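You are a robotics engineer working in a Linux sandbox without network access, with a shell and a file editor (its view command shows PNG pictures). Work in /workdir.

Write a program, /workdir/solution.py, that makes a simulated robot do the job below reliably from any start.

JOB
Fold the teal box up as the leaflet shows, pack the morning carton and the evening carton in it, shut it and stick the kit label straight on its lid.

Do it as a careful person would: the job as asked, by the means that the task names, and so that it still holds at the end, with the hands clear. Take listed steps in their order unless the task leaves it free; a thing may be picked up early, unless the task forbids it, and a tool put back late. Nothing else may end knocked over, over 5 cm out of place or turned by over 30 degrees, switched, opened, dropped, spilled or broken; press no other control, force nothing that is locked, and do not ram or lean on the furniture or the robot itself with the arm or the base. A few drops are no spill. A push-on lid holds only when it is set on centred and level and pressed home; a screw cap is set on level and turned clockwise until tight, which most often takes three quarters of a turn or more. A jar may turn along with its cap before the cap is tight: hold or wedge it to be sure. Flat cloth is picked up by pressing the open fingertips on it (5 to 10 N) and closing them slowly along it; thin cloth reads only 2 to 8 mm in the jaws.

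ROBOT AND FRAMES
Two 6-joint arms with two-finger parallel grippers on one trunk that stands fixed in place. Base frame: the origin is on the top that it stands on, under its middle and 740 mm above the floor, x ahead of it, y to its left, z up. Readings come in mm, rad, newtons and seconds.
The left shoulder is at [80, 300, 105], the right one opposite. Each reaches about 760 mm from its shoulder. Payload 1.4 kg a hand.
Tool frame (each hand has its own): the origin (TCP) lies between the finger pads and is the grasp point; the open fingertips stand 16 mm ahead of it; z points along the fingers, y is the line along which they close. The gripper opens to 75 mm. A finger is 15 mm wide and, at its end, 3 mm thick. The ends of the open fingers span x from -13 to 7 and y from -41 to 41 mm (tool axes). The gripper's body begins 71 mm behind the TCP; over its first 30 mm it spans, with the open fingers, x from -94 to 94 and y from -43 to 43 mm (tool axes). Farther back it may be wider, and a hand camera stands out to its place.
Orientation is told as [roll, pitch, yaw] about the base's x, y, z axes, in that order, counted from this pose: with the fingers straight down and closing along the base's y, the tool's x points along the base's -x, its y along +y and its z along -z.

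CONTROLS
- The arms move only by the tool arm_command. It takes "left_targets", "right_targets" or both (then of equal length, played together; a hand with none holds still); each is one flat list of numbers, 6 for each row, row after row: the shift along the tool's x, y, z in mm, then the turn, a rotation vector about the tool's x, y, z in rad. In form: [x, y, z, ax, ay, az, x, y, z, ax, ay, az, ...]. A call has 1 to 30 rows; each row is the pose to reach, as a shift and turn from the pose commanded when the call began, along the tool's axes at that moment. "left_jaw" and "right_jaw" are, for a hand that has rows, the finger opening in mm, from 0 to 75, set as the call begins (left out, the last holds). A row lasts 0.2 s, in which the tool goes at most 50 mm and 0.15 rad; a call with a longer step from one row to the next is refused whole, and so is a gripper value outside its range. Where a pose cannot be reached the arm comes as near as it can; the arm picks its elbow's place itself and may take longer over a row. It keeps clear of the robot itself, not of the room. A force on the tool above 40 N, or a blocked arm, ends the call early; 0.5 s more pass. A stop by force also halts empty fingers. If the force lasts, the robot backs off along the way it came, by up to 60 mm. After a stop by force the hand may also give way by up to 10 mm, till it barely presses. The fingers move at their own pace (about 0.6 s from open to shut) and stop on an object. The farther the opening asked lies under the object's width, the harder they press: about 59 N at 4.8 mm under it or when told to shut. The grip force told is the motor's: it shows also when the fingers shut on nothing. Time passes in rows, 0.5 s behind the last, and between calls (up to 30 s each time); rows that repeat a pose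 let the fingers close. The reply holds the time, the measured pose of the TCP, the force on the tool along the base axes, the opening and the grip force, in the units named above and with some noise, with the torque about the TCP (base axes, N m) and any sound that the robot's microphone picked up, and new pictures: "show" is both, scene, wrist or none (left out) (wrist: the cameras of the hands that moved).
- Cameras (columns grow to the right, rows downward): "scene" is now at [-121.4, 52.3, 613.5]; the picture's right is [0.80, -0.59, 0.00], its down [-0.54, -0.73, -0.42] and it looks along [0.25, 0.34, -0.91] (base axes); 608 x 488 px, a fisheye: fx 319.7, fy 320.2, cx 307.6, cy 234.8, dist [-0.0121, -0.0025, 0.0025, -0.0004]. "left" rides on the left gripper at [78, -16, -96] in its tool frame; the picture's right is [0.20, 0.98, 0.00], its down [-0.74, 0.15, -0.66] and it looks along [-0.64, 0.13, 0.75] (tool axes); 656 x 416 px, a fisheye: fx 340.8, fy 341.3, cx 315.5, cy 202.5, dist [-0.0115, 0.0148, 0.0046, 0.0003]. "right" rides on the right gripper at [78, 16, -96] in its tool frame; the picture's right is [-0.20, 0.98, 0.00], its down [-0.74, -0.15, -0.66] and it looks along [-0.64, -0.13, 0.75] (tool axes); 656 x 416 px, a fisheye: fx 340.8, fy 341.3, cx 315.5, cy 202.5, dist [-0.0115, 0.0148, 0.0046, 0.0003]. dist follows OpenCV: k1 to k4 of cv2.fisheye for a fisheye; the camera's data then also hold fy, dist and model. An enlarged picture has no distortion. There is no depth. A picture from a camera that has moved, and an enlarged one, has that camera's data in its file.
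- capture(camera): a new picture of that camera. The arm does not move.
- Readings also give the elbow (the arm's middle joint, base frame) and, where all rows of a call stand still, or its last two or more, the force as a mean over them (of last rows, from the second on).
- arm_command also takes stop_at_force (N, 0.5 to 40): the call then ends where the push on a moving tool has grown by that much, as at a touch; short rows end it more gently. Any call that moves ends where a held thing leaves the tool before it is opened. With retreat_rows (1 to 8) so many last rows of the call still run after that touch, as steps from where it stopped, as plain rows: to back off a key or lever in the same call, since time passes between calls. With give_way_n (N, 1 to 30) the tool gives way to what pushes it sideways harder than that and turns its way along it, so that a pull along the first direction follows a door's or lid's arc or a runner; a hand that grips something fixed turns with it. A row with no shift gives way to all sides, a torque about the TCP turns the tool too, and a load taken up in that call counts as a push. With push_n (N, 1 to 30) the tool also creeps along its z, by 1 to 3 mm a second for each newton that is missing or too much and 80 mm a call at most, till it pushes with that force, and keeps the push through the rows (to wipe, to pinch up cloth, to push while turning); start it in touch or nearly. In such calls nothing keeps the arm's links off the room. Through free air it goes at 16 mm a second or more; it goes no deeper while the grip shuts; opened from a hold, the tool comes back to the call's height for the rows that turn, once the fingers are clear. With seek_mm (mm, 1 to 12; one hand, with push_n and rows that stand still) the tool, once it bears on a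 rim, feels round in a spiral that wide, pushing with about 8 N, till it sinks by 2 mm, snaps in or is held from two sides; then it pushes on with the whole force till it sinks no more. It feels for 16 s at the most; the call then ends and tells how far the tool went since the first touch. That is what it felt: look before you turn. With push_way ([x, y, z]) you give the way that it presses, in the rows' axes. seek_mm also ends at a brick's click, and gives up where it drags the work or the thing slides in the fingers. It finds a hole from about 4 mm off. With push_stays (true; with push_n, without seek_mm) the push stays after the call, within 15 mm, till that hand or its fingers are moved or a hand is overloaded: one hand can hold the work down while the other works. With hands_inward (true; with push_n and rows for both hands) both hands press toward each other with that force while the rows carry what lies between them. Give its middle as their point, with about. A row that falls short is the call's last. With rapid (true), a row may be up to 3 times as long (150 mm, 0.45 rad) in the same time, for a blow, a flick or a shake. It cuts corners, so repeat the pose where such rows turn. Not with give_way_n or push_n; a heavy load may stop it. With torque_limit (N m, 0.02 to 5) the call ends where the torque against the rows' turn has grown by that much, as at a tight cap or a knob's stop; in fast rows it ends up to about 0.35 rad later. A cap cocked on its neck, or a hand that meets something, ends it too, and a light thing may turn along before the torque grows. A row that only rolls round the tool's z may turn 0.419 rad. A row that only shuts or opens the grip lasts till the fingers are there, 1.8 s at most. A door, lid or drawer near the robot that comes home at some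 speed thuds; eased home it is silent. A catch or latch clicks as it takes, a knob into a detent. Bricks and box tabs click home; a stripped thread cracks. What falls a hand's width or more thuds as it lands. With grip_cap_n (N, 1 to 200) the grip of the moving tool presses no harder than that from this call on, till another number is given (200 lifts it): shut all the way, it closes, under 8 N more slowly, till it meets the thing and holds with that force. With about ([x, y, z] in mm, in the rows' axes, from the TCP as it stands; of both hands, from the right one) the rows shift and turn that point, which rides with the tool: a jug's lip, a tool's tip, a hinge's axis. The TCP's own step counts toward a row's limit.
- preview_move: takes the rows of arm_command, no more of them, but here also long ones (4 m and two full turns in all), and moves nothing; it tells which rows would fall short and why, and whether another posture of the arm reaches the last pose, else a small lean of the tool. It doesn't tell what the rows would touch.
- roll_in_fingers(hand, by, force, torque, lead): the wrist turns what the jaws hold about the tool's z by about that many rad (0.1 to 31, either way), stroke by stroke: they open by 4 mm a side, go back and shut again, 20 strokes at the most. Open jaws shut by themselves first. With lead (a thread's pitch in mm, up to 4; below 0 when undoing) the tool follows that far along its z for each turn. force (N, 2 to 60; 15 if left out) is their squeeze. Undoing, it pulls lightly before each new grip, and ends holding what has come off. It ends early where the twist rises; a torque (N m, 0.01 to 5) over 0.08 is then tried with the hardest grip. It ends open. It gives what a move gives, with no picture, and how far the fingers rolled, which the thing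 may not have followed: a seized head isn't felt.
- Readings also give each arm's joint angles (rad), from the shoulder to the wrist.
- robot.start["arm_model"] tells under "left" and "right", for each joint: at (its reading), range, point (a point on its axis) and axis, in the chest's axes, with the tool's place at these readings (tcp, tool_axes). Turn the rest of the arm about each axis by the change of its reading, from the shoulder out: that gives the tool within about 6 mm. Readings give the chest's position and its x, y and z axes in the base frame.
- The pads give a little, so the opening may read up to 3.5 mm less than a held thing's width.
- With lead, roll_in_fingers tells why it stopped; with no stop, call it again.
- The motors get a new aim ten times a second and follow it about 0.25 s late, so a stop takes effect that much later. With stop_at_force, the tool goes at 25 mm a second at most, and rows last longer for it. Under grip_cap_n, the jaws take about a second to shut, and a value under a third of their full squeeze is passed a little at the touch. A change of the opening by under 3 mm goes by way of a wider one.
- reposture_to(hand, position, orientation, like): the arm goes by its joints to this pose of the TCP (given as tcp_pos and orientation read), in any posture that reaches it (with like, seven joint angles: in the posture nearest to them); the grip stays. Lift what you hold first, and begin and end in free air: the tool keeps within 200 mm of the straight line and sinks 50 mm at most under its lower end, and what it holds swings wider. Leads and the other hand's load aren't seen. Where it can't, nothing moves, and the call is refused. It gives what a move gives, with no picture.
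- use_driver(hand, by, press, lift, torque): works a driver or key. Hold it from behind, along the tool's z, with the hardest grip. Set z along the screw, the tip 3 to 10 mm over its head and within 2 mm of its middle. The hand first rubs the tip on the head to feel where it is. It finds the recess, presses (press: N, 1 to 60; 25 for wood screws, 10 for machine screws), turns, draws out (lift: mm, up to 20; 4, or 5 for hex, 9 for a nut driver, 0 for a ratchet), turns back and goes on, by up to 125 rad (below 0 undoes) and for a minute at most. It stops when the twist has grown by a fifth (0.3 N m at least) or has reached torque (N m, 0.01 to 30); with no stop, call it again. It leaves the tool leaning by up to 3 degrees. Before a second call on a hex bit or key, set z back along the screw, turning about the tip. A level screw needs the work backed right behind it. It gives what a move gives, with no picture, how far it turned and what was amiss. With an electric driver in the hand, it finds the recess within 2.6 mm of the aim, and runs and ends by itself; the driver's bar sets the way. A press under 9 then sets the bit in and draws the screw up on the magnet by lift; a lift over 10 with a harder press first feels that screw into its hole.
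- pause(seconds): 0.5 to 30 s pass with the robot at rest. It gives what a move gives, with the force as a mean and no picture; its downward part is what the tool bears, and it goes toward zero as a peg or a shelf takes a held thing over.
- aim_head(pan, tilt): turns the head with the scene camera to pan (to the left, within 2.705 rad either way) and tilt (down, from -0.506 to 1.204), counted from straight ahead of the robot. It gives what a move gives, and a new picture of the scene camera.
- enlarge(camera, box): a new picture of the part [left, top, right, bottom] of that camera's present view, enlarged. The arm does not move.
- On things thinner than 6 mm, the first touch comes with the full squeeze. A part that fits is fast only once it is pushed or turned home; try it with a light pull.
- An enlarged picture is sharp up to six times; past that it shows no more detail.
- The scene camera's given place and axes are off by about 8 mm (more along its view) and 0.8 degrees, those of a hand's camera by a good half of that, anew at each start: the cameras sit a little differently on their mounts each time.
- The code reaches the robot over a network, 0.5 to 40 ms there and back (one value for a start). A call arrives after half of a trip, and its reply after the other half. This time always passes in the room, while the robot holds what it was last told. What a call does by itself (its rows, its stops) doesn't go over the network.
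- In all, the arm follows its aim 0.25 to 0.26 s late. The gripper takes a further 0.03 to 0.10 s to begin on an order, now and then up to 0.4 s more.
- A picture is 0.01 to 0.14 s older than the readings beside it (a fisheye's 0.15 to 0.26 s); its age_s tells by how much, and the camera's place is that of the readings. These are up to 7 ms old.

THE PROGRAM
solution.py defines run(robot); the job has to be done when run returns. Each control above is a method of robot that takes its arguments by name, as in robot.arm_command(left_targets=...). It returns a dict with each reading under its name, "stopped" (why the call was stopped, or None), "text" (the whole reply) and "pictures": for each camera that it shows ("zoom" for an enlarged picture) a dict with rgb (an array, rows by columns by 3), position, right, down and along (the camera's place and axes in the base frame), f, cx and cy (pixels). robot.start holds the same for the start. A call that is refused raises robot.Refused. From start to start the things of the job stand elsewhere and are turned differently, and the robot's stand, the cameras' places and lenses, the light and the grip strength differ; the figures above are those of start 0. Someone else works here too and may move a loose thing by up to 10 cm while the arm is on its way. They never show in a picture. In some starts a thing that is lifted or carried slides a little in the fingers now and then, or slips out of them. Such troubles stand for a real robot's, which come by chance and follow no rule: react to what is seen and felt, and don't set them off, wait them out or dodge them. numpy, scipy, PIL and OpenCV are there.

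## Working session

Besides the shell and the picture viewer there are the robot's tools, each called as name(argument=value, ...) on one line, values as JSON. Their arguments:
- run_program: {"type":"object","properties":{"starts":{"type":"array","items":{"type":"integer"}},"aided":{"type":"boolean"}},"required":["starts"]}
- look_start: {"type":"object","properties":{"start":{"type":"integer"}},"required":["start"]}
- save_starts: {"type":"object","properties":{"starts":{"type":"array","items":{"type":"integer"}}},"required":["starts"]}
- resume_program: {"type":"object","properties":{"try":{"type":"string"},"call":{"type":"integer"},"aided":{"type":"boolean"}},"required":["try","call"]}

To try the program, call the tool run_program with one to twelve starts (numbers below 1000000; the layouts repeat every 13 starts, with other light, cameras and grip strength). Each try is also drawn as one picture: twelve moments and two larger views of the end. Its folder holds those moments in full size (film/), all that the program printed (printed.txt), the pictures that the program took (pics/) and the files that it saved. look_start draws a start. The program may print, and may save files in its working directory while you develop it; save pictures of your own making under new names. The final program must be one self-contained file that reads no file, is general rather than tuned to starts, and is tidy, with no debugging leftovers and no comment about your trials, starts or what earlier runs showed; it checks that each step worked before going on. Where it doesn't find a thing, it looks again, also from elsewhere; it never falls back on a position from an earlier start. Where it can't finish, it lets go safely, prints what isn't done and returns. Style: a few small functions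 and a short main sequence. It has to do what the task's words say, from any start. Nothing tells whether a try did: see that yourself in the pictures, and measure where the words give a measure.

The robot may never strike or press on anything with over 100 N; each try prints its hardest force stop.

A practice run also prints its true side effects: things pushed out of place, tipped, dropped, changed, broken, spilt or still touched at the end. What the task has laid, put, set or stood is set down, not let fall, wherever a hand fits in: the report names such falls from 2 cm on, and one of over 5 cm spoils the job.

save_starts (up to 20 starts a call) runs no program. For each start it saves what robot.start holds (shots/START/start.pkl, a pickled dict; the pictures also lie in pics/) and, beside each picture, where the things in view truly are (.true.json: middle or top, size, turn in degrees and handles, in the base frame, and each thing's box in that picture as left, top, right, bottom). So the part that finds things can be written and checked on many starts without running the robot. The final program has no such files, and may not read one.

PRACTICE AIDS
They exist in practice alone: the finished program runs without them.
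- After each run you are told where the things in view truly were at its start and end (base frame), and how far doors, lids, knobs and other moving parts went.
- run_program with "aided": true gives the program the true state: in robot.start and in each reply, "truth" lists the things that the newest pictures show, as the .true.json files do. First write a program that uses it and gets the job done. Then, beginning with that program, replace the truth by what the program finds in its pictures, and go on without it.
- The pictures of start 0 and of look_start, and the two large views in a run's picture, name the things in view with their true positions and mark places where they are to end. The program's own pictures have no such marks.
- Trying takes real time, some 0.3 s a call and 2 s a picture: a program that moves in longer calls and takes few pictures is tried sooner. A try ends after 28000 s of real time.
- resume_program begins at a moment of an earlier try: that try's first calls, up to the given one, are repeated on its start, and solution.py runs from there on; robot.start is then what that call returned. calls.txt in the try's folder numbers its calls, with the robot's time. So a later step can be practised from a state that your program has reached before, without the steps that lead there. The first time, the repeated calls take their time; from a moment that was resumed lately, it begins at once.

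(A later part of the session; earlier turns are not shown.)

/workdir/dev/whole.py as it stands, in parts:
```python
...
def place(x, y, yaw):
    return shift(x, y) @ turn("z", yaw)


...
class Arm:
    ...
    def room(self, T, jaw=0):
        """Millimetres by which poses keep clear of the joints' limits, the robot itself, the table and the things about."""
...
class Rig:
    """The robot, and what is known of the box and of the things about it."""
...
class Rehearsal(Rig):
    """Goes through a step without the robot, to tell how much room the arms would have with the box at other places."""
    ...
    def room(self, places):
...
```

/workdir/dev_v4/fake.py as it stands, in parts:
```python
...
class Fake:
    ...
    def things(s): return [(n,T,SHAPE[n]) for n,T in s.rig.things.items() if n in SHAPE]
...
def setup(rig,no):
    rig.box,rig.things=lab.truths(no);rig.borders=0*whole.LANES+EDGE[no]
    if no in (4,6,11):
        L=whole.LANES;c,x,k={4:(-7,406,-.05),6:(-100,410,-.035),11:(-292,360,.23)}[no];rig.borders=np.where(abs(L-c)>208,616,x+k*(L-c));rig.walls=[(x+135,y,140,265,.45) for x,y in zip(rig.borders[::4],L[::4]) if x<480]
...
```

View /workdir/pics/a.png

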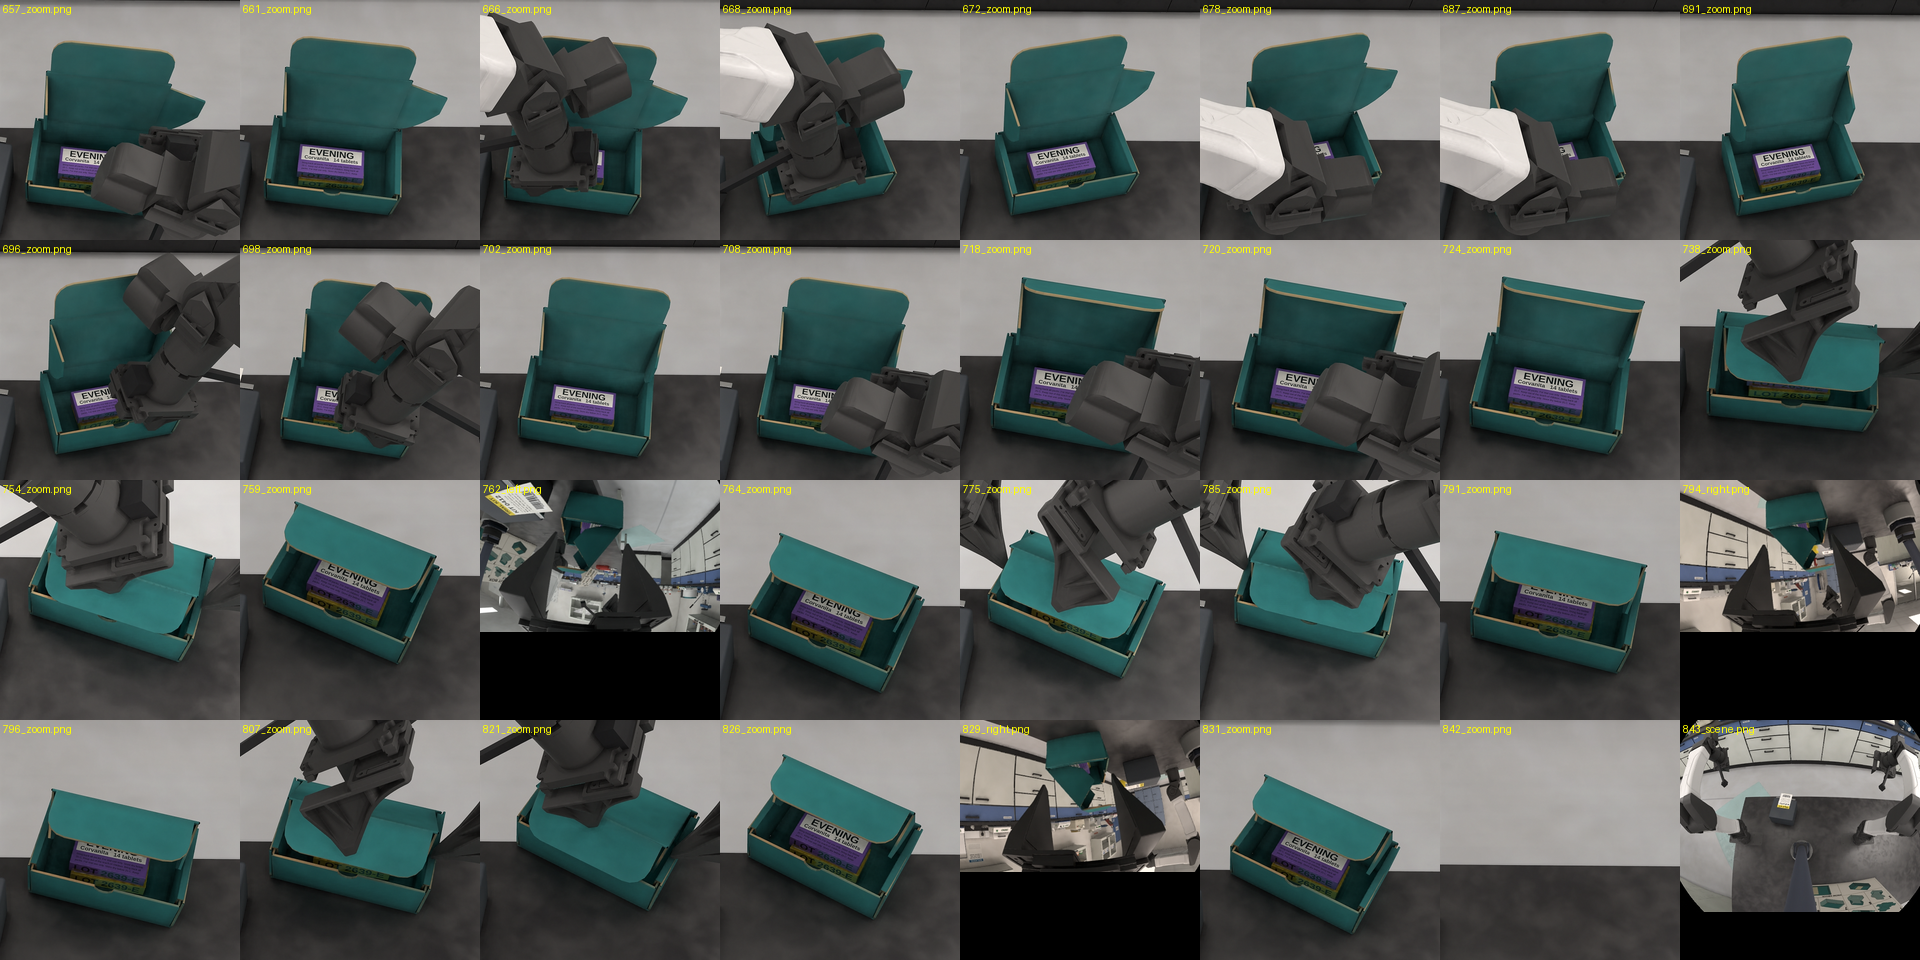

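View /workdir/pics/b.png

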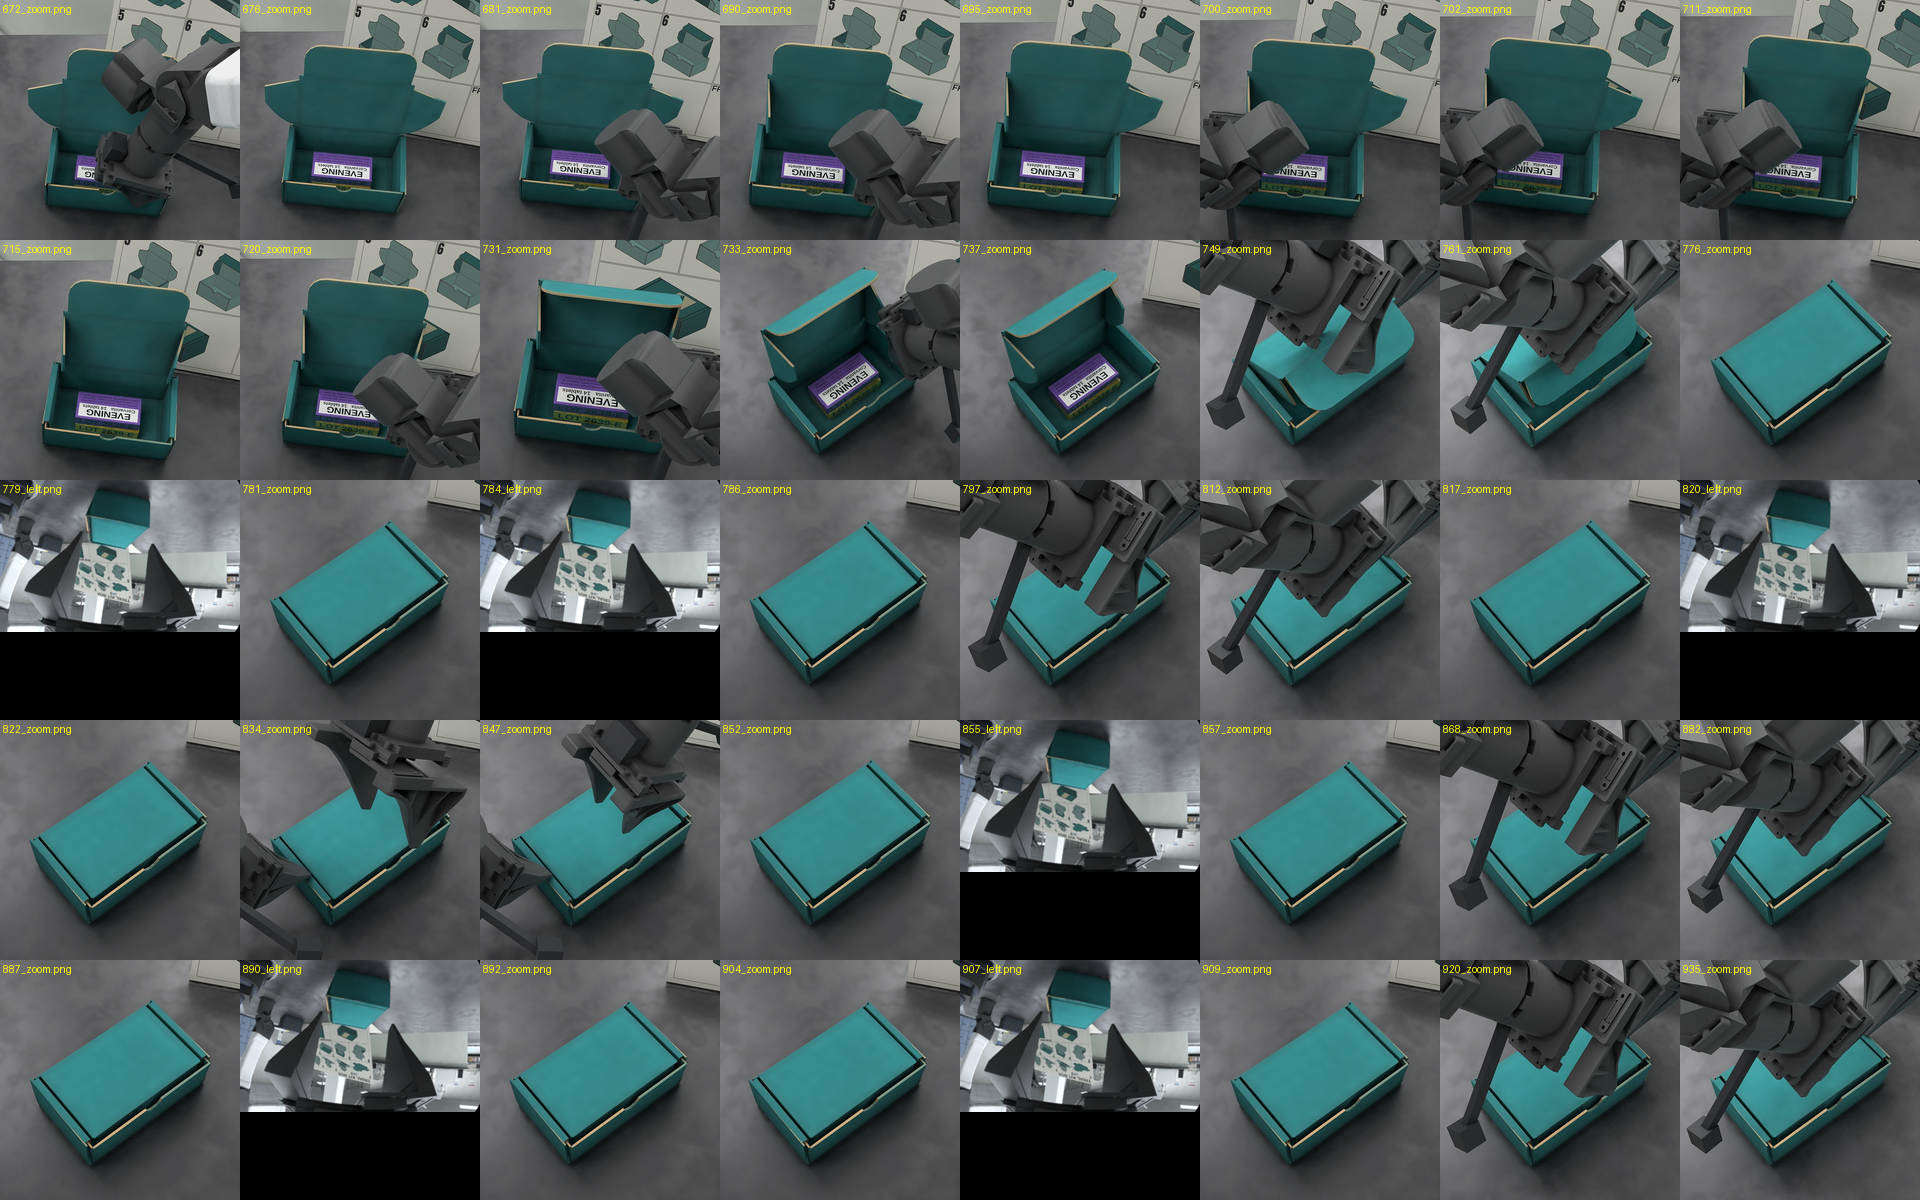

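View /workdir/pics/c.png

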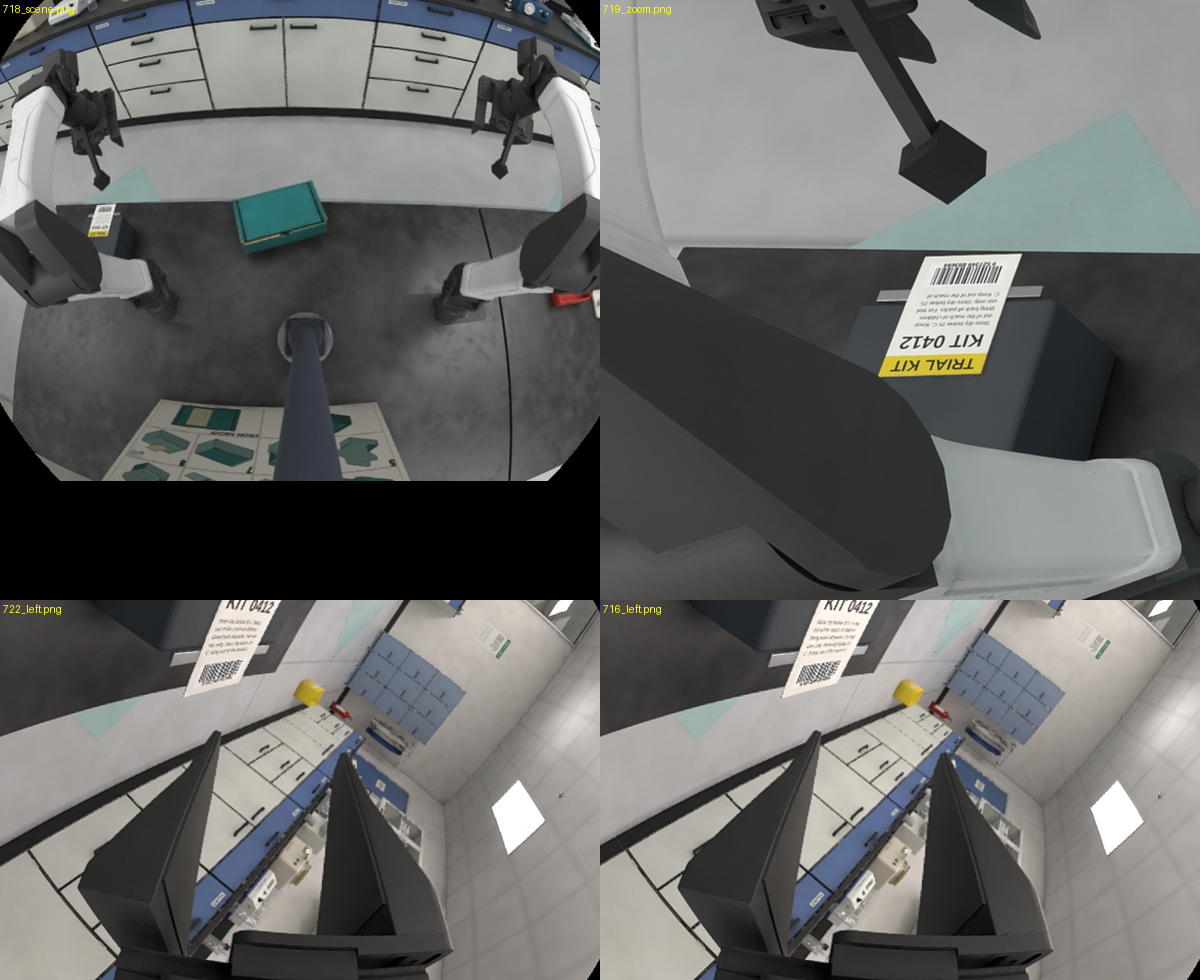

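```bash
cd /workdir/dev; grep -n "# dev" lid.py; grep -n "def note" -A14 lab.py; grep -n "pickle\|LOG" lab.py | head; grep -A22 "rim held" ../runs/084_start73/out.txt | cut -c1-170 | head -30; for d in ../runs/08[0-4]_start*; do [ -f $d/out.txt ] && grep -H -E "rim held|tuck flap has|slid off" $d/out.txt | cut -c9-130; done | tail -42; grep -n "def within_ranges" -A8 kin.py; grep -n "def mount" -A6 *.py | head -8; grep -n "def grid" -A3 kin.py;  grep -n "def ray" -A4 kin.py
```

```text
60:    arm.rig.note("rim held", arm)  # dev
79:            arm.rig.note(f"lid {np.round(state).astype(int)[1:5]} x{extra @ across}", arm, point=(5.8, -arm.jaw / 2, 16))  # dev
120:    rig.note(f"lid probes {ajar}", arm)  # dev
47:    def note(rig,tag,*arms,point=TIP,box=False):
48-        o=''
49-        if rig.fake: rig.robot.report(tag)
50-        for a in arms:
51-            I=inverse(rig.box);w=a.where(point)
52-            o+=f'{a.hand[0]}:{fmt(w)} e{fmt(w-a.where(point,a.goal))} F{fmt(a.mirror*(I[:3,:3]@a.felt))} w{a.width:.1f} '
53-        if box:
54-            B,F,q,P=rig.fitted;T=rig.robot.angles;o+=f'q{q:.2f} B{fmt(place_of(B)*[1,1,57.3])} '
55-            if rig.robot.box: o+=f'err{fmt(place_of(inverse(rig.gauge@tplace(rig.robot.box))@B)*[1,1,57.3])} '
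56-            o+=' '.join(f'{short(k)}{F[k]:.0f}'+(f'/{T[k]:.0f}' if k in T else '') for k in P)
57-        print(f'[{rig.robot.n}]',tag,o,tline(rig.state) if arms else '',*rig.robot.__dict__.pop('heard',[]),file=rig.out,flush=True)
58-    def save(s,name):
59-        if s.fake or s.robot.n in (0,getattr(s,'saved',0)) and name==getattr(s,'savedname',name): return
60-        if s.gauge is SAME and s.robot.box and s.borders is not None: s.gauge=s.box@inverse(tplace(s.robot.box));print('gauge',fmt(place_of(s.gauge)*[1,1,57.3]),file=s.out)
61-        s.call('pause',seconds=.5);s.saved,s.savedname=s.robot.n,name
2:import pickle, os, re, glob, time, json, numpy as np
33:            d=pickle.load(open(min(glob.glob(f'/workdir/dev/saves/{NO()}_*.pkl'),key=lambda f:abs(float(f.split('_')[-1][:-4])-robot.start['clock'])),'rb'));s.robot.n=d.pop('n')
65:        pickle.dump(d,open(f'{s.state["clock"]:.1f}.save','wb'));print(f'=== call {s.robot.n} t={s.state["clock"]:.0f} real={time.time()-s.t0:.0f} {name}',file=s.out,flush=True)
75:    v=View(pickle.load(open(f'/workdir/shots/{NO()%13}/start.pkl','rb'))['pictures'][arm.hand]);u=v.pixels(arm.mirror[[1,0,2]]*point,mount(arm.hand)@from_row(arm.errors[16:]))
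[681] rim held r:(79.1 -10.7 68.4) e(-5.3 -1.2 4.6) F(-0.5 -0.1 -13.1) w0.0  box[264,-111,2]-91/0 B88 F90 rW96 tuck53
[684] lid [13 17 -4 75] x[0. 0.] l:(8.1 40.6 135.0) e(3.1 2.8 -6.6) F(0.4 -1.6 0.7) w75.2  box[264,-111,2]-91/0 F86 lW91 lid6 rW96 tuck56
[685] lid [13 17 -4 75] x[-0.5  1.2] l:(8.9 38.3 135.6) e(3.9 0.4 -6.0) F(0.4 -1.8 1.1) w75.2  box[264,-110,2]-91/0 F86 lW91 lid8 rW96 tuck56
[686] lid [26 18 -8 75] x[-0.6  2.2] l:(11.1 29.0 135.2) e(6.1 9.6 0.3) F(-1.1 -3.0 -0.3) w75.2  box[260,-108,2]-88/1 F86 lW91 lid13 rW96 tuck56
[687] lid [26 18 -8 75] x[-1.8  2.5] l:(11.5 25.3 135.0) e(6.5 6.0 0.1) F(-0.7 -3.7 0.1) w75.2  box[258,-108,3]-88/1 F86 lW91 lid15 rW96 tuck56
[688] lid [ 39  19 -11  75] x[-2.5  2.7] l:(10.4 2.3 125.6) e(5.4 -0.7 1.1) F(-0.7 -3.2 -0.4) w75.2  box[257,-107,3]-87/1 F86 lW91 lid32 rW96 tuck56
[689] lid [ 52  20 -15  75] x[-2.4  2.6] l:(8.5 -12.4 114.2) e(3.5 -2.1 3.6) F(-0.6 -2.5 -1.2) w75.2  box[255,-107,2]-86/0 F85 lW91 lid45 rW96 tuck56
[690] lid [ 52  20 -15  75] x[-2.1  2. ] l:(8.4 -13.7 113.9) e(3.4 -3.4 3.3) F(-0.6 -2.2 -1.9) w75.2  box[255,-107,2]-86/0 F85 lW91 lid46 rW96 tuck56
[691] located q0.81 B(256.0 -101.7 -84.9) err(1.5 1.2 0.1) B90/88 lid48/46 
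[692] lid [ 52  30 -15  71] x[-1.7  1.4] l:(5.3 -9.6 106.5) e(0.3 -7.3 2.1) F(0.1 -0.6 -2.9) w70.9  box[254,-107,2]-85/0 F85 lW91 lid51 rW96 tuck56
[693] lid [ 52  30 -15  71] x[-0.8  0.9] l:(5.9 -5.3 106.2) e(0.9 -3.0 1.7) F(0.2 -0.3 -2.4) w71.0  box[254,-107,2]-85/0 F85 lW91 lid49 rW95 tuck56
[694] lid [ 52  38 -15  67] x[-0.4  0.6] l:(5.9 1.3 98.2) e(0.9 -2.7 -1.3) F(0.2 0.0 -2.2) w67.0  box[254,-106,2]-85/0 F85 lW91 lid51 rW95 tuck56
[695] lid [ 52  40 -15  63] x[-0.1  0.8] l:(6.3 1.9 98.6) e(1.3 -3.6 0.2) F(0.3 -0.4 -1.1) w62.9  box[253,-106,2]-84/0 F85 lW91 lid51 rW95 tuck57
[696] lid [ 52  40 -11  59] x[0.4 0.7] l:(6.0 1.2 96.6) e(1.0 -4.3 -1.7) F(-0.8 0.6 -2.7) w58.9  box[253,-106,2]-84/0 F85 lW91 lid52 rW95 tuck68
[697] lid [ 52  40 -11  59] x[0.9 0.9] l:(5.9 1.3 97.0) e(0.9 -4.3 -1.3) F(-0.5 1.0 -2.2) w59.0  box[253,-106,2]-84/0 F85 lW91 lid52 rW95 tuck69
[698] lid [52 40 -6 55] x[1.4 0.9] l:(6.2 1.4 99.3) e(1.2 -4.1 1.0) F(-1.3 2.3 -3.9) w55.2  box[253,-106,2]-84/0 F85 lW91 lid52 rW95 tuck80
[699] lid [52 40 -6 55] x[1.9 0.6] l:(6.2 1.5 99.0) e(1.2 -4.1 0.6) F(-1.1 2.7 -3.9) w55.2  box[253,-106,2]-84/0 F85 lW91 lid52 rW95 tuck82
[700] lid [52 40 -2 51] x[2.4 0.3] l:(6.0 1.1 99.4) e(1.0 -4.4 1.1) F(-1.5 4.0 -4.2) w51.5  box[253,-106,2]-84/0 F85 lW91 lid53 rW95 tuck94
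[701] lid [52 40 -2 51] x[ 3.  -0.1] l:(5.5 1.2 98.7) e(0.5 -4.4 0.4) F(-1.2 4.4 -4.2) w51.5  box[253,-106,2]-84/0 F85 lW91 lid53 rW95 tuck97
[702] lid [52 40  1 47] x[ 3.  -0.3] l:(6.7 3.7 97.7) e(1.7 -1.8 -0.6) F(-0.9 4.7 -3.8) w47.0  box[253,-106,2]-84/0 F85 lW91 lid58 rW95 tuck106
[703] lid [53 40  5 43] x[ 3.  -0.4] l:(6.1 2.3 95.0) e(1.1 -2.6 -2.5) F(-0.6 5.2 -4.2) w43.6  box[253,-106,2]-84/0 F85 lW91 lid64 rW95 tuck110
[704] located q0.82 B(253.6 -101.0 -83.4) err(1.7 0.8 -0.4) lid55/64 tuck105/110 
[705] lid [59 40 10 43] x[ 3.  -0.2] l:(6.4 2.8 89.3) e(1.4 1.5 -3.1) F(0.4 4.6 -2.1) w43.6  box[253,-106,2]-85/0 F85 lW91 lid70 rW95 tuck111
080_start62/out.txt:[449] rim held r:(82.2 -8.1 66.3) e(-2.2 1.4 2.5) F(-0.0 0.1 -11.8) w0.4  box[279,-105,2]-55/0 B89 F83
081_start62/out.txt:[449] rim held r:(81.6 -8.5 66.5) e(-2.8 1.0 2.8) F(-0.2 0.1 -12.2) w0.4  box[279,-105,2]-55/0 B89 F83
081_start62/out.txt:[473] rim held r:(82.5 -8.4 66.3) e(-1.9 1.1 2.6) F(-0.7 -0.0 -12.7) w0.4  box[267,-111,2]-47/0 B91 F8
082_start62/out.txt:[449] rim held r:(81.9 -8.5 66.3) e(-2.5 1.0 2.6) F(-0.3 -0.0 -12.2) w0.4  box[279,-105,2]-55/0 B89 F8
082_start62/out.txt:[498] rim held r:(81.6 -7.7 66.3) e(-2.8 1.8 2.6) F(0.1 -0.1 -11.8) w0.4  box[295,-83,2]-50/0 B91 F83 
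082_start62/out.txt:[550] rim held r:(80.5 -7.4 66.6) e(-3.8 2.1 2.8) F(0.1 -0.2 -12.1) w0.4  box[295,-83,2]-51/0 B85 F83 
083_start62/out.txt:[449] rim held r:(81.7 -8.5 66.3) e(-2.7 1.1 2.6) F(-0.2 -0.0 -12.1) w0.4  box[279,-105,2]-55/0 B89 F8
084_start65/out.txt:[490] rim held l:(80.9 -9.0 66.7) e(-3.5 0.5 3.0) F(0.1 -0.2 -11.9) w0.0  box[287,86,2]-121/0 B89 F84 
084_start66/out.txt:[556] rim held l:(81.2 -11.8 67.8) e(-3.2 -2.3 4.0) F(1.6 -0.0 -10.9) w0.3  box[258,-131,2]-99/0 B88 F
084_start67/out.txt:[555] rim held r:(80.1 -10.6 67.6) e(-4.3 -1.1 3.9) F(1.8 -0.1 -10.7) w0.0  box[259,-82,2]-95/0 B88 F8
084_start68/out.txt:[499] rim held r:(83.4 -13.5 65.2) e(-1.0 -4.0 1.4) F(0.4 -0.2 -11.6) w0.3  box[257,141,2]-80/0 B88 F8
084_start69/out.txt:[502] rim held r:(80.1 -11.5 66.9) e(-4.3 -2.0 3.2) F(0.2 0.1 -12.1) w0.0  box[301,-68,2]-69/0 B88 F84
084_start70/out.txt:[488] rim held l:(83.9 -8.8 65.0) e(-0.5 0.8 1.3) F(-0.7 -0.3 -12.7) w0.1  box[258,-114,2]-99/0 B88 F8
084_start70/out.txt:TROUBLE the hand has slid off the rim ['shut_lid', 'lead_lid']
084_start70/out.txt:[518] rim held l:(81.5 -8.5 66.0) e(-2.9 1.0 2.3) F(0.9 -0.5 -11.6) w0.3  box[275,-122,2]-101/0 B91 F8
084_start71/out.txt:[594] rim held r:(80.7 -8.7 66.8) e(-3.7 0.9 3.1) F(0.2 -0.0 -12.4) w0.0  box[278,-113,2]-62/0 B89 F90
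084_start73/out.txt:[681] rim held r:(79.1 -10.7 68.4) e(-5.3 -1.2 4.6) F(-0.5 -0.1 -13.1) w0.0  box[264,-111,2]-91/0 B88 
084_start74/out.txt:[512] rim held l:(80.6 -11.5 67.5) e(-3.8 -1.9 3.8) F(1.0 -0.5 -12.3) w0.0  box[255,-122,2]-101/0 B88 
084_start75/out.txt:[442] rim held r:(80.8 -9.5 66.9) e(-3.5 0.0 3.2) F(-0.3 -0.2 -12.2) w0.0  box[284,-102,2]-56/0 B90 F8
165:def within_ranges(hand, q):
166-    """Brings joint angles within their ranges; the other joints make up for that at the fingertips as far as they can."""
167-    tips = carry(forward(hand, q), TIP)
168-    for _ in range(4):
169-        q = np.clip(q, LOW + 0.03, HIGH - 0.03)
170-        free = levers(hand, q) * (np.minimum(q - LOW, HIGH - q) > 0.031)[..., None]
171-        miss = 1e-3 * (tips - carry(forward(hand, q), TIP))
172-        q = q + np.einsum("...ji,...j->...i", np.linalg.pinv(free, 0.1), miss).clip(-0.1, 0.1)
173-    return np.clip(q, LOW + 0.03, HIGH - 0.03)
cal.py:9:def mount(hand):
cal.py-10-    s = SIDE[hand]
cal.py-11-    return aim([78.3, -16.3 * s, -96.8], [-0.642, 0.134 * s, 0.755], [0.204 * s, 0.979, 0])
cal.py-12-
cal.py-13-
cal.py-14-def gravity_torques(hand, q):
cal.py-15-    """The rough load of the arm's own weight on each joint, in N m."""
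--
94:def grid(*ranges):
95-    """All combinations of the values, one flat array for each range."""
96-    return [axis.ravel() for axis in np.meshgrid(*ranges)]
97-
68:def ray(flat, up, degrees):
69-    """The direction that has turned by so much from flat toward up."""
70-    return np.cos(np.radians(degrees)) * flat + np.sin(np.radians(degrees)) * up
71-
72-
```

```bash
cd /workdir/dev; cat > t_.py <<'EOF'
import sys,os,time,numpy as np,inspect
import fake,lab,whole as W
src=inspect.getsource(W.astride_lid)
B={11:(235,6,-52),4:(276,-10,-78),6:(263,-35,-91),1:(246,-79,-91),2:(253,-80,-91),8:(250,-105,-96),9:(242,-53,-87),12:(249,47,-81),0:(269,91,-81),3:(251,49,-94),5:(280,63,-86),7:(259,59,-72)}
for no in map(int,sys.argv[1].split(',')):
    f=fake.Fake(no);rig=W.Rig(f);fake.setup(rig,no)
    for n in ('morning','evening'): rig.things.pop(n)
    rig.folds={n:90 for n in W.PANELS if n!='base'};rig.folds.update(back=80,lid=0,tuck=57)
    rig.box=W.place(*np.array(B[no])*[1,1,1/57.3]);out=[]
    for x in (5,-10,-20,-30,-40):
        exec(src.replace('(5, 210','(%d, 210'%x),W.__dict__)
        out.append((x,[round(float(W.Rehearsal(rig,h,W.shut_lid).room(rig.box))) for h in W.SIDE]))
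    print(no,out,flush=True)
EOF
export OMP_NUM_THREADS=1; (timeout 40 python3 t_.py 11,0,1,7 > /tmp/a.txt 2>&1 &  timeout 40 python3 t_.py 8,6,9,12 > /tmp/b.txt 2>&1; wait); cat /tmp/a.txt /tmp/b.txt
```

```text
11 [(5, [4, -31]), (-10, [4, -25]), (-20, [4, -20]), (-30, [4, -16]), (-40, [4, -12])]
0 [(5, [38, 18]), (-10, [47, 18]), (-20, [53, 18]), (-30, [44, 18]), (-40, [35, 18])]
1 [(5, [11, 5]), (-10, [11, 5]), (-20, [11, 5]), (-30, [11, 5]), (-40, [11, 5])]
7 [(5, [31, 29]), (-10, [36, 29]), (-20, [41, 29]), (-30, [44, 29]), (-40, [35, 29])]
8 [(5, [-3, -4]), (-10, [-3, -4]), (-20, [-3, -4]), (-30, [-3, -4]), (-40, [-3, -4])]
6 [(5, [44, 68]), (-10, [44, 63]), (-20, [44, 53]), (-30, [44, 44]), (-40, [35, 35])]
9 [(5, [17, 5]), (-10, [17, 5]), (-20, [21, 5]), (-30, [26, 5]), (-40, [26, 5])]
12 [(5, [40, 33]), (-10, [43, 33]), (-20, [46, 33]), (-30, [44, 33]), (-40, [35, 33])]
```

```bash
cd /workdir/dev; sed -n 1,54p fake.py | cut -c1-260; cat > t_.py <<'EOF'
import sys,os,time,numpy as np,inspect
import fake,lab,whole as W
src=inspect.getsource(W.astride_lid)
B={11:(235,6,-52),4:(276,-10,-78),6:(263,-35,-91),1:(246,-79,-91),2:(253,-80,-91),8:(258,-110,-94),9:(242,-53,-87),12:(249,47,-81),0:(269,91,-81),3:(251,49,-94),5:(280,63,-86),7:(259,59,-72)}
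for no in map(int,sys.argv[1].split(',')):
    f=fake.Fake(no);rig=W.Rig(f);fake.setup(rig,no)
    for n in ('morning','evening'): rig.things.pop(n)
    rig.folds={n:90 for n in W.PANELS if n!='base'};rig.folds.update(back=80,lid=0,tuck=57)
    rig.box=W.place(*np.array(B[no])*[1,1,1/57.3]);out=[]
    for x,l in ((5,38),(-15,33),(-25,30),(-25,25)):
        exec(src.replace('(5, 210','(%d, 210'%x).replace('(38, 0','(%d, 0'%l),W.__dict__)
        out.append((x,l,[round(float(W.Rehearsal(rig,h,W.shut_lid).room(rig.box))) for h in W.SIDE]))
    print(no,out,flush=True)
EOF
export OMP_NUM_THREADS=1; (timeout 40 python3 t_.py 11,0,1,7 > /tmp/a.txt 2>&1 &  timeout 40 python3 t_.py 8,6,9,12 > /tmp/b.txt 2>&1; wait); cat /tmp/a.txt /tmp/b.txt
for d in ../runs/084_start*; do grep -E "rim held| lid \[ 52  20| lid \[53 40| lid \[72| lid \[93" $d/out.txt | sed -E 's/.*(rim|lid \[ ?[0-9]+).* (F\([^)]*\)).*box\[([0-9-]+,[0-9-]+),[0-9]*\]([0-9-]+).*/\1 \2 \3 \4/' | tr '\n' '|'; echo; done | cut -c1-330
```

```text
"""kinematic stand-in for the robot: python3 fake.py MOD STARTS [FROM] ; reports limits, steps and near misses per note()"""
import sys,os,pickle,importlib,numpy as np
from geo import *
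import whole,lab
os.environ['FAKE']='1'
FIX=[('table',np.eye(4),blk((-300,900),(-900,900),(-50,0))),('pole',np.eye(4),cyl((10,0,30),(-160,0,600),22)),('polefoot',np.eye(4),cyl((0,0,0),(0,0,40),50))]+[(n,shift(60,y),cyl((0,0,0),(0,0,100),42)) for n,y in (('footL',300),('footR',-300))]
SHAPE={'label':blk((-60,60),(-19,99),(-75,0)),'morning':blk((-46,46),(-22,22),(-17,0)),'evening':blk((-46,46),(-22,22),(-17,0))}
D=Dist(FIX+[(n,np.eye(4),v) for n,v in SHAPE.items()])
BOX=int(os.environ.get('BOX',0));DRAW=os.environ.get('DRAW','').split(',');IMS=[]
class Refused(Exception): pass
class Fake:
    Refused=Refused
    def __init__(s,no):
        s.start=pickle.load(open(f'/workdir/shots/{no%13}/start.pkl','rb'));s.st=dict(s.start);s.T={h:rpy_pose(s.st[h+'_tcp_pos'],s.st[h+'_orientation']) for h in SIDE};s.n=0;s.t=0;s.bad={};s.no=no
    def flag(s,k,v): s.bad[k]=min(v,s.bad.get(k,99))
    def pieces(s): return [arm_pieces(h,joints(h,s.T[h]),s.st[h+'_gripper_width']) for h in SIDE]
    def report(s,tag):
        if s.bad: print(f'{s.no} [{s.n}] {tag}:',', '.join(f'{k} {v:.2g}' for k,v in sorted(s.bad.items(),key=lambda x:x[1])[:7]))
        s.bad={}
        if any(d and tag.startswith(d) for d in DRAW):
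            B=s.rig.box;ps=s.true()[0]+s.true()[1]+box_pieces(B,s.rig.folds)+s.things()+FIX[1:]
            for e in ((60,-330,420),(0,420,330)):
                im=draw(ps,eye(carry(B,e),carry(B,[0,0,60])),f=520)[0];cv2.putText(im,tag,(4,14),0,.5,(200,0,0));IMS.append(im)
    def things(s): return [(n,T,SHAPE[n]) for n,T in s.rig.things.items() if n in SHAPE]
    def true(s,Q=None): return [arm_pieces(h,joints(h,(Q or {}).get(h,a.goal)),s.st[h+'_gripper_width']) for h,a in s.rig.arms.items()]
    def set(s,h,T):
        s.T[h]=T;s.st=dict(s.st);T=forward(h,s.rig.arms[h].wanted);s.st[h+'_tcp_pos']=T[:3,3];s.st[h+'_orientation']=pose_rpy(T)
    def reposture_to(s,hand,position,orientation):
        s.n+=1;s.t+=1.3;s.set(hand,rpy_pose(position,orientation));return s.st
    def watch(s,paths):
        for i in range(0,max(map(len,paths.values())),1+FAST):
            Q={a.hand:p[min(i,len(p)-1)][0] for a,p in paths.items()};P=s.true(Q)
            for d,a,b in D.near(*P,5)[:1]: s.flag('ARMS '+a[:3]+'/'+b[:3],d)
            for h,p in zip(SIDE,P):
                if h not in Q: continue
                q=s.rig.arms[h].joints(Q[h]);m=np.minimum(q-LOW,HIGH-q)
                if m.min()<.02: s.flag(f"LIMIT {h} J{1+m.argmin()}",m.min())
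                for d,a,b in D.near(p[3:],FIX+s.things()+p[:1],4):
                    if not (b=='table' and a[1]=='f' and a[3] in '01'): s.flag(a[:4]+'/'+b,d)
                if BOX:
                    for d,a,b in D.near(p[3:],box_pieces(s.rig.box,s.rig.folds),2):
                        if not (a[1]=='f' and a[3]=='0' and BOX==1): s.flag(a[:3]+'/'+b,d)
    def arm_command(s,**k):
        s.n+=1;n=max(len(k.get(h+'_targets',[])) for h in SIDE)//6
        for h in SIDE:
            if h+'_jaw' in k: s.st[h+'_gripper_width']=k[h+'_jaw']
            if h+'_targets' in k:
                P=[s.T[h]@from_row(r) for r in np.reshape(k[h+'_targets'],(-1,6))]
                for a,b in zip([s.T[h]]+P,P):
                    r=to_row(inverse(a)@b)
                    if np.linalg.norm(r[:3])>50 or np.linalg.norm(r[3:])>.15: s.flag('STEP '+h,-np.linalg.norm(r[3:]))
                s.set(h,P[-1])
        s.t+=.2*n+.5;return s.st
    def pause(s,seconds): s.n+=1;s.t+=seconds;return s.st
11 [(5, 38, [4, -31]), (-15, 33, [4, -28]), (-25, 30, [4, -29]), (-25, 25, [4, -38])]
0 [(5, 38, [38, 18]), (-15, 33, [48, 18]), (-25, 30, [32, -54]), (-25, 25, [21, -77])]
1 [(5, 38, [11, 5]), (-15, 33, [11, 5]), (-25, 30, [11, 5]), (-25, 25, [10, 5])]
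7 [(5, 38, [31, 29]), (-15, 33, [48, 13]), (-25, 30, [32, -5]), (-25, 25, [21, -77])]
8 [(5, 38, [-1, -1]), (-15, 33, [-1, -1]), (-25, 30, [-38, -1]), (-25, 25, [-77, -1])]
6 [(5, 38, [44, 68]), (-15, 33, [44, 48]), (-25, 30, [32, 32]), (-25, 25, [21, 21])]
9 [(5, 38, [17, 5]), (-15, 33, [26, 5]), (-25, 30, [26, 5]), (-25, 25, [21, 5])]
12 [(5, 38, [40, 33]), (-15, 33, [48, 33]), (-25, 30, [32, 32]), (-25, 25, [21, 8])]


rim F(0.1 -0.2 -11.9) 287,86 -121|lid [ 52 F(0.0 -2.0 -1.8) 285,87 -123|lid [53 F(-1.3 5.1 -2.8) 283,87 -124|lid [72 F(-0.1 3.1 -0.2) 283,87 -124|lid [93 F(-1.5 -1.2 -10.0) 283,86 -124|
rim F(1.6 -0.0 -10.9) 258,-131 -99|lid [ 52 F(0.3 -1.6 -0.7) 257,-131 -100|lid [53 F(-0.5 4.8 -4.8) 257,-132 -100|lid [72 F(1.0 4.4 -1.9) 257,-132 -100|lid [93 F(1.2 -1.9 -5.5) 257,-132 -100|
rim F(1.8 -0.1 -10.7) 259,-82 -95|lid [ 52 F(-0.4 -2.5 -1.1) 251,-79 -91|lid [53 F(-0.5 4.8 -4.7) 248,-78 -89|lid [72 F(0.7 2.7 -0.4) 248,-78 -89|lid [93 F(1.0 -1.6 -5.6) 248,-78 -89|
rim F(0.4 -0.2 -11.6) 257,141 -80|lid [ 52 F(1.2 -1.3 0.9) 256,141 -80|lid [ 52 F(0.7 -1.4 1.6) 256,141 -80|lid [53 F(-0.5 5.2 -5.7) 255,142 -79|lid [72 F(0.7 3.4 -1.5) 255,142 -79|lid [93 F(2.3 -2.8 -3.9) 255,142 -79|
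rim F(0.2 0.1 -12.1) 301,-68 -69|lid [ 52 F(0.2 -2.1 -0.5) 294,-68 -65|lid [53 F(-0.0 5.0 -3.1) 292,-69 -63|lid [72 F(0.8 3.3 -0.3) 292,-68 -64|lid [93 F(-1.7 -1.2 -10.0) 292,-68 -64|
rim F(-0.7 -0.3 -12.7) 258,-114 -99|lid [ 52 F(0.6 -1.8 -0.1) 256,-115 -100|rim F(0.9 -0.5 -11.6) 275,-122 -101|lid [ 52 F(0.0 -1.6 -0.5) 275,-122 -101|lid [ 52 F(0.2 -2.0 -0.0) 275,-122 -101|lid [53 F(-1.1 3.7 -3.8) 285,-123 -95|lid [53 F(-0.7 2.7 -2.3) 285,-123 -95|lid [72 F(-1.7 4.7 -3.9) 291,-123 -92|lid [72 F(-1.1 3.5 -2.6)
rim F(0.2 -0.0 -12.4) 278,-113 -62|lid [ 52 F(0.5 -1.9 -1.4) 277,-113 -61|lid [ 52 F(0.5 -1.7 -1.1) 277,-113 -61|lid [53 F(-0.1 4.7 -2.1) 277,-113 -61|lid [72 F(0.8 4.2 0.3) 277,-113 -62|lid [93 F(-1.2 -1.4 -10.1) 277,-113 -62|
rim F(-0.5 -0.1 -13.1) 264,-111 -91|lid [ 52 F(-0.6 -2.5 -1.2) 255,-107 -86|lid [ 52 F(-0.6 -2.2 -1.9) 255,-107 -86|lid [53 F(-0.6 5.2 -4.2) 253,-106 -84|lid [72 F(0.8 3.2 1.0) 254,-106 -85|lid [93 F(0.0 -1.1 -7.5) 254,-106 -85|
rim F(1.0 -0.5 -12.3) 255,-122 -101|lid [ 52 F(0.1 -2.2 -1.5) 253,-122 -102|lid [ 52 F(-0.1 -2.1 -0.3) 253,-122 -102|lid [53 F(-0.9 4.8 -5.0) 253,-122 -103|lid [72 F(-0.3 4.7 -1.9) 253,-122 -103|lid [93 F(0.2 -1.6 -6.8) 253,-122 -103|
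rim F(-0.3 -0.2 -12.2) 284,-102 -56|lid [ 52 F(0.9 -1.2 0.2) 281,-102 -54|lid [53 F(0.2 4.7 -2.7) 280,-103 -54|lid [72 F(0.5 3.2 -0.6) 281,-102 -54|lid [72 F(0.2 2.6 -1.3) 281,-102 -54|lid [93 F(-1.4 -1.3 -10.1) 281,-102 -54|
```

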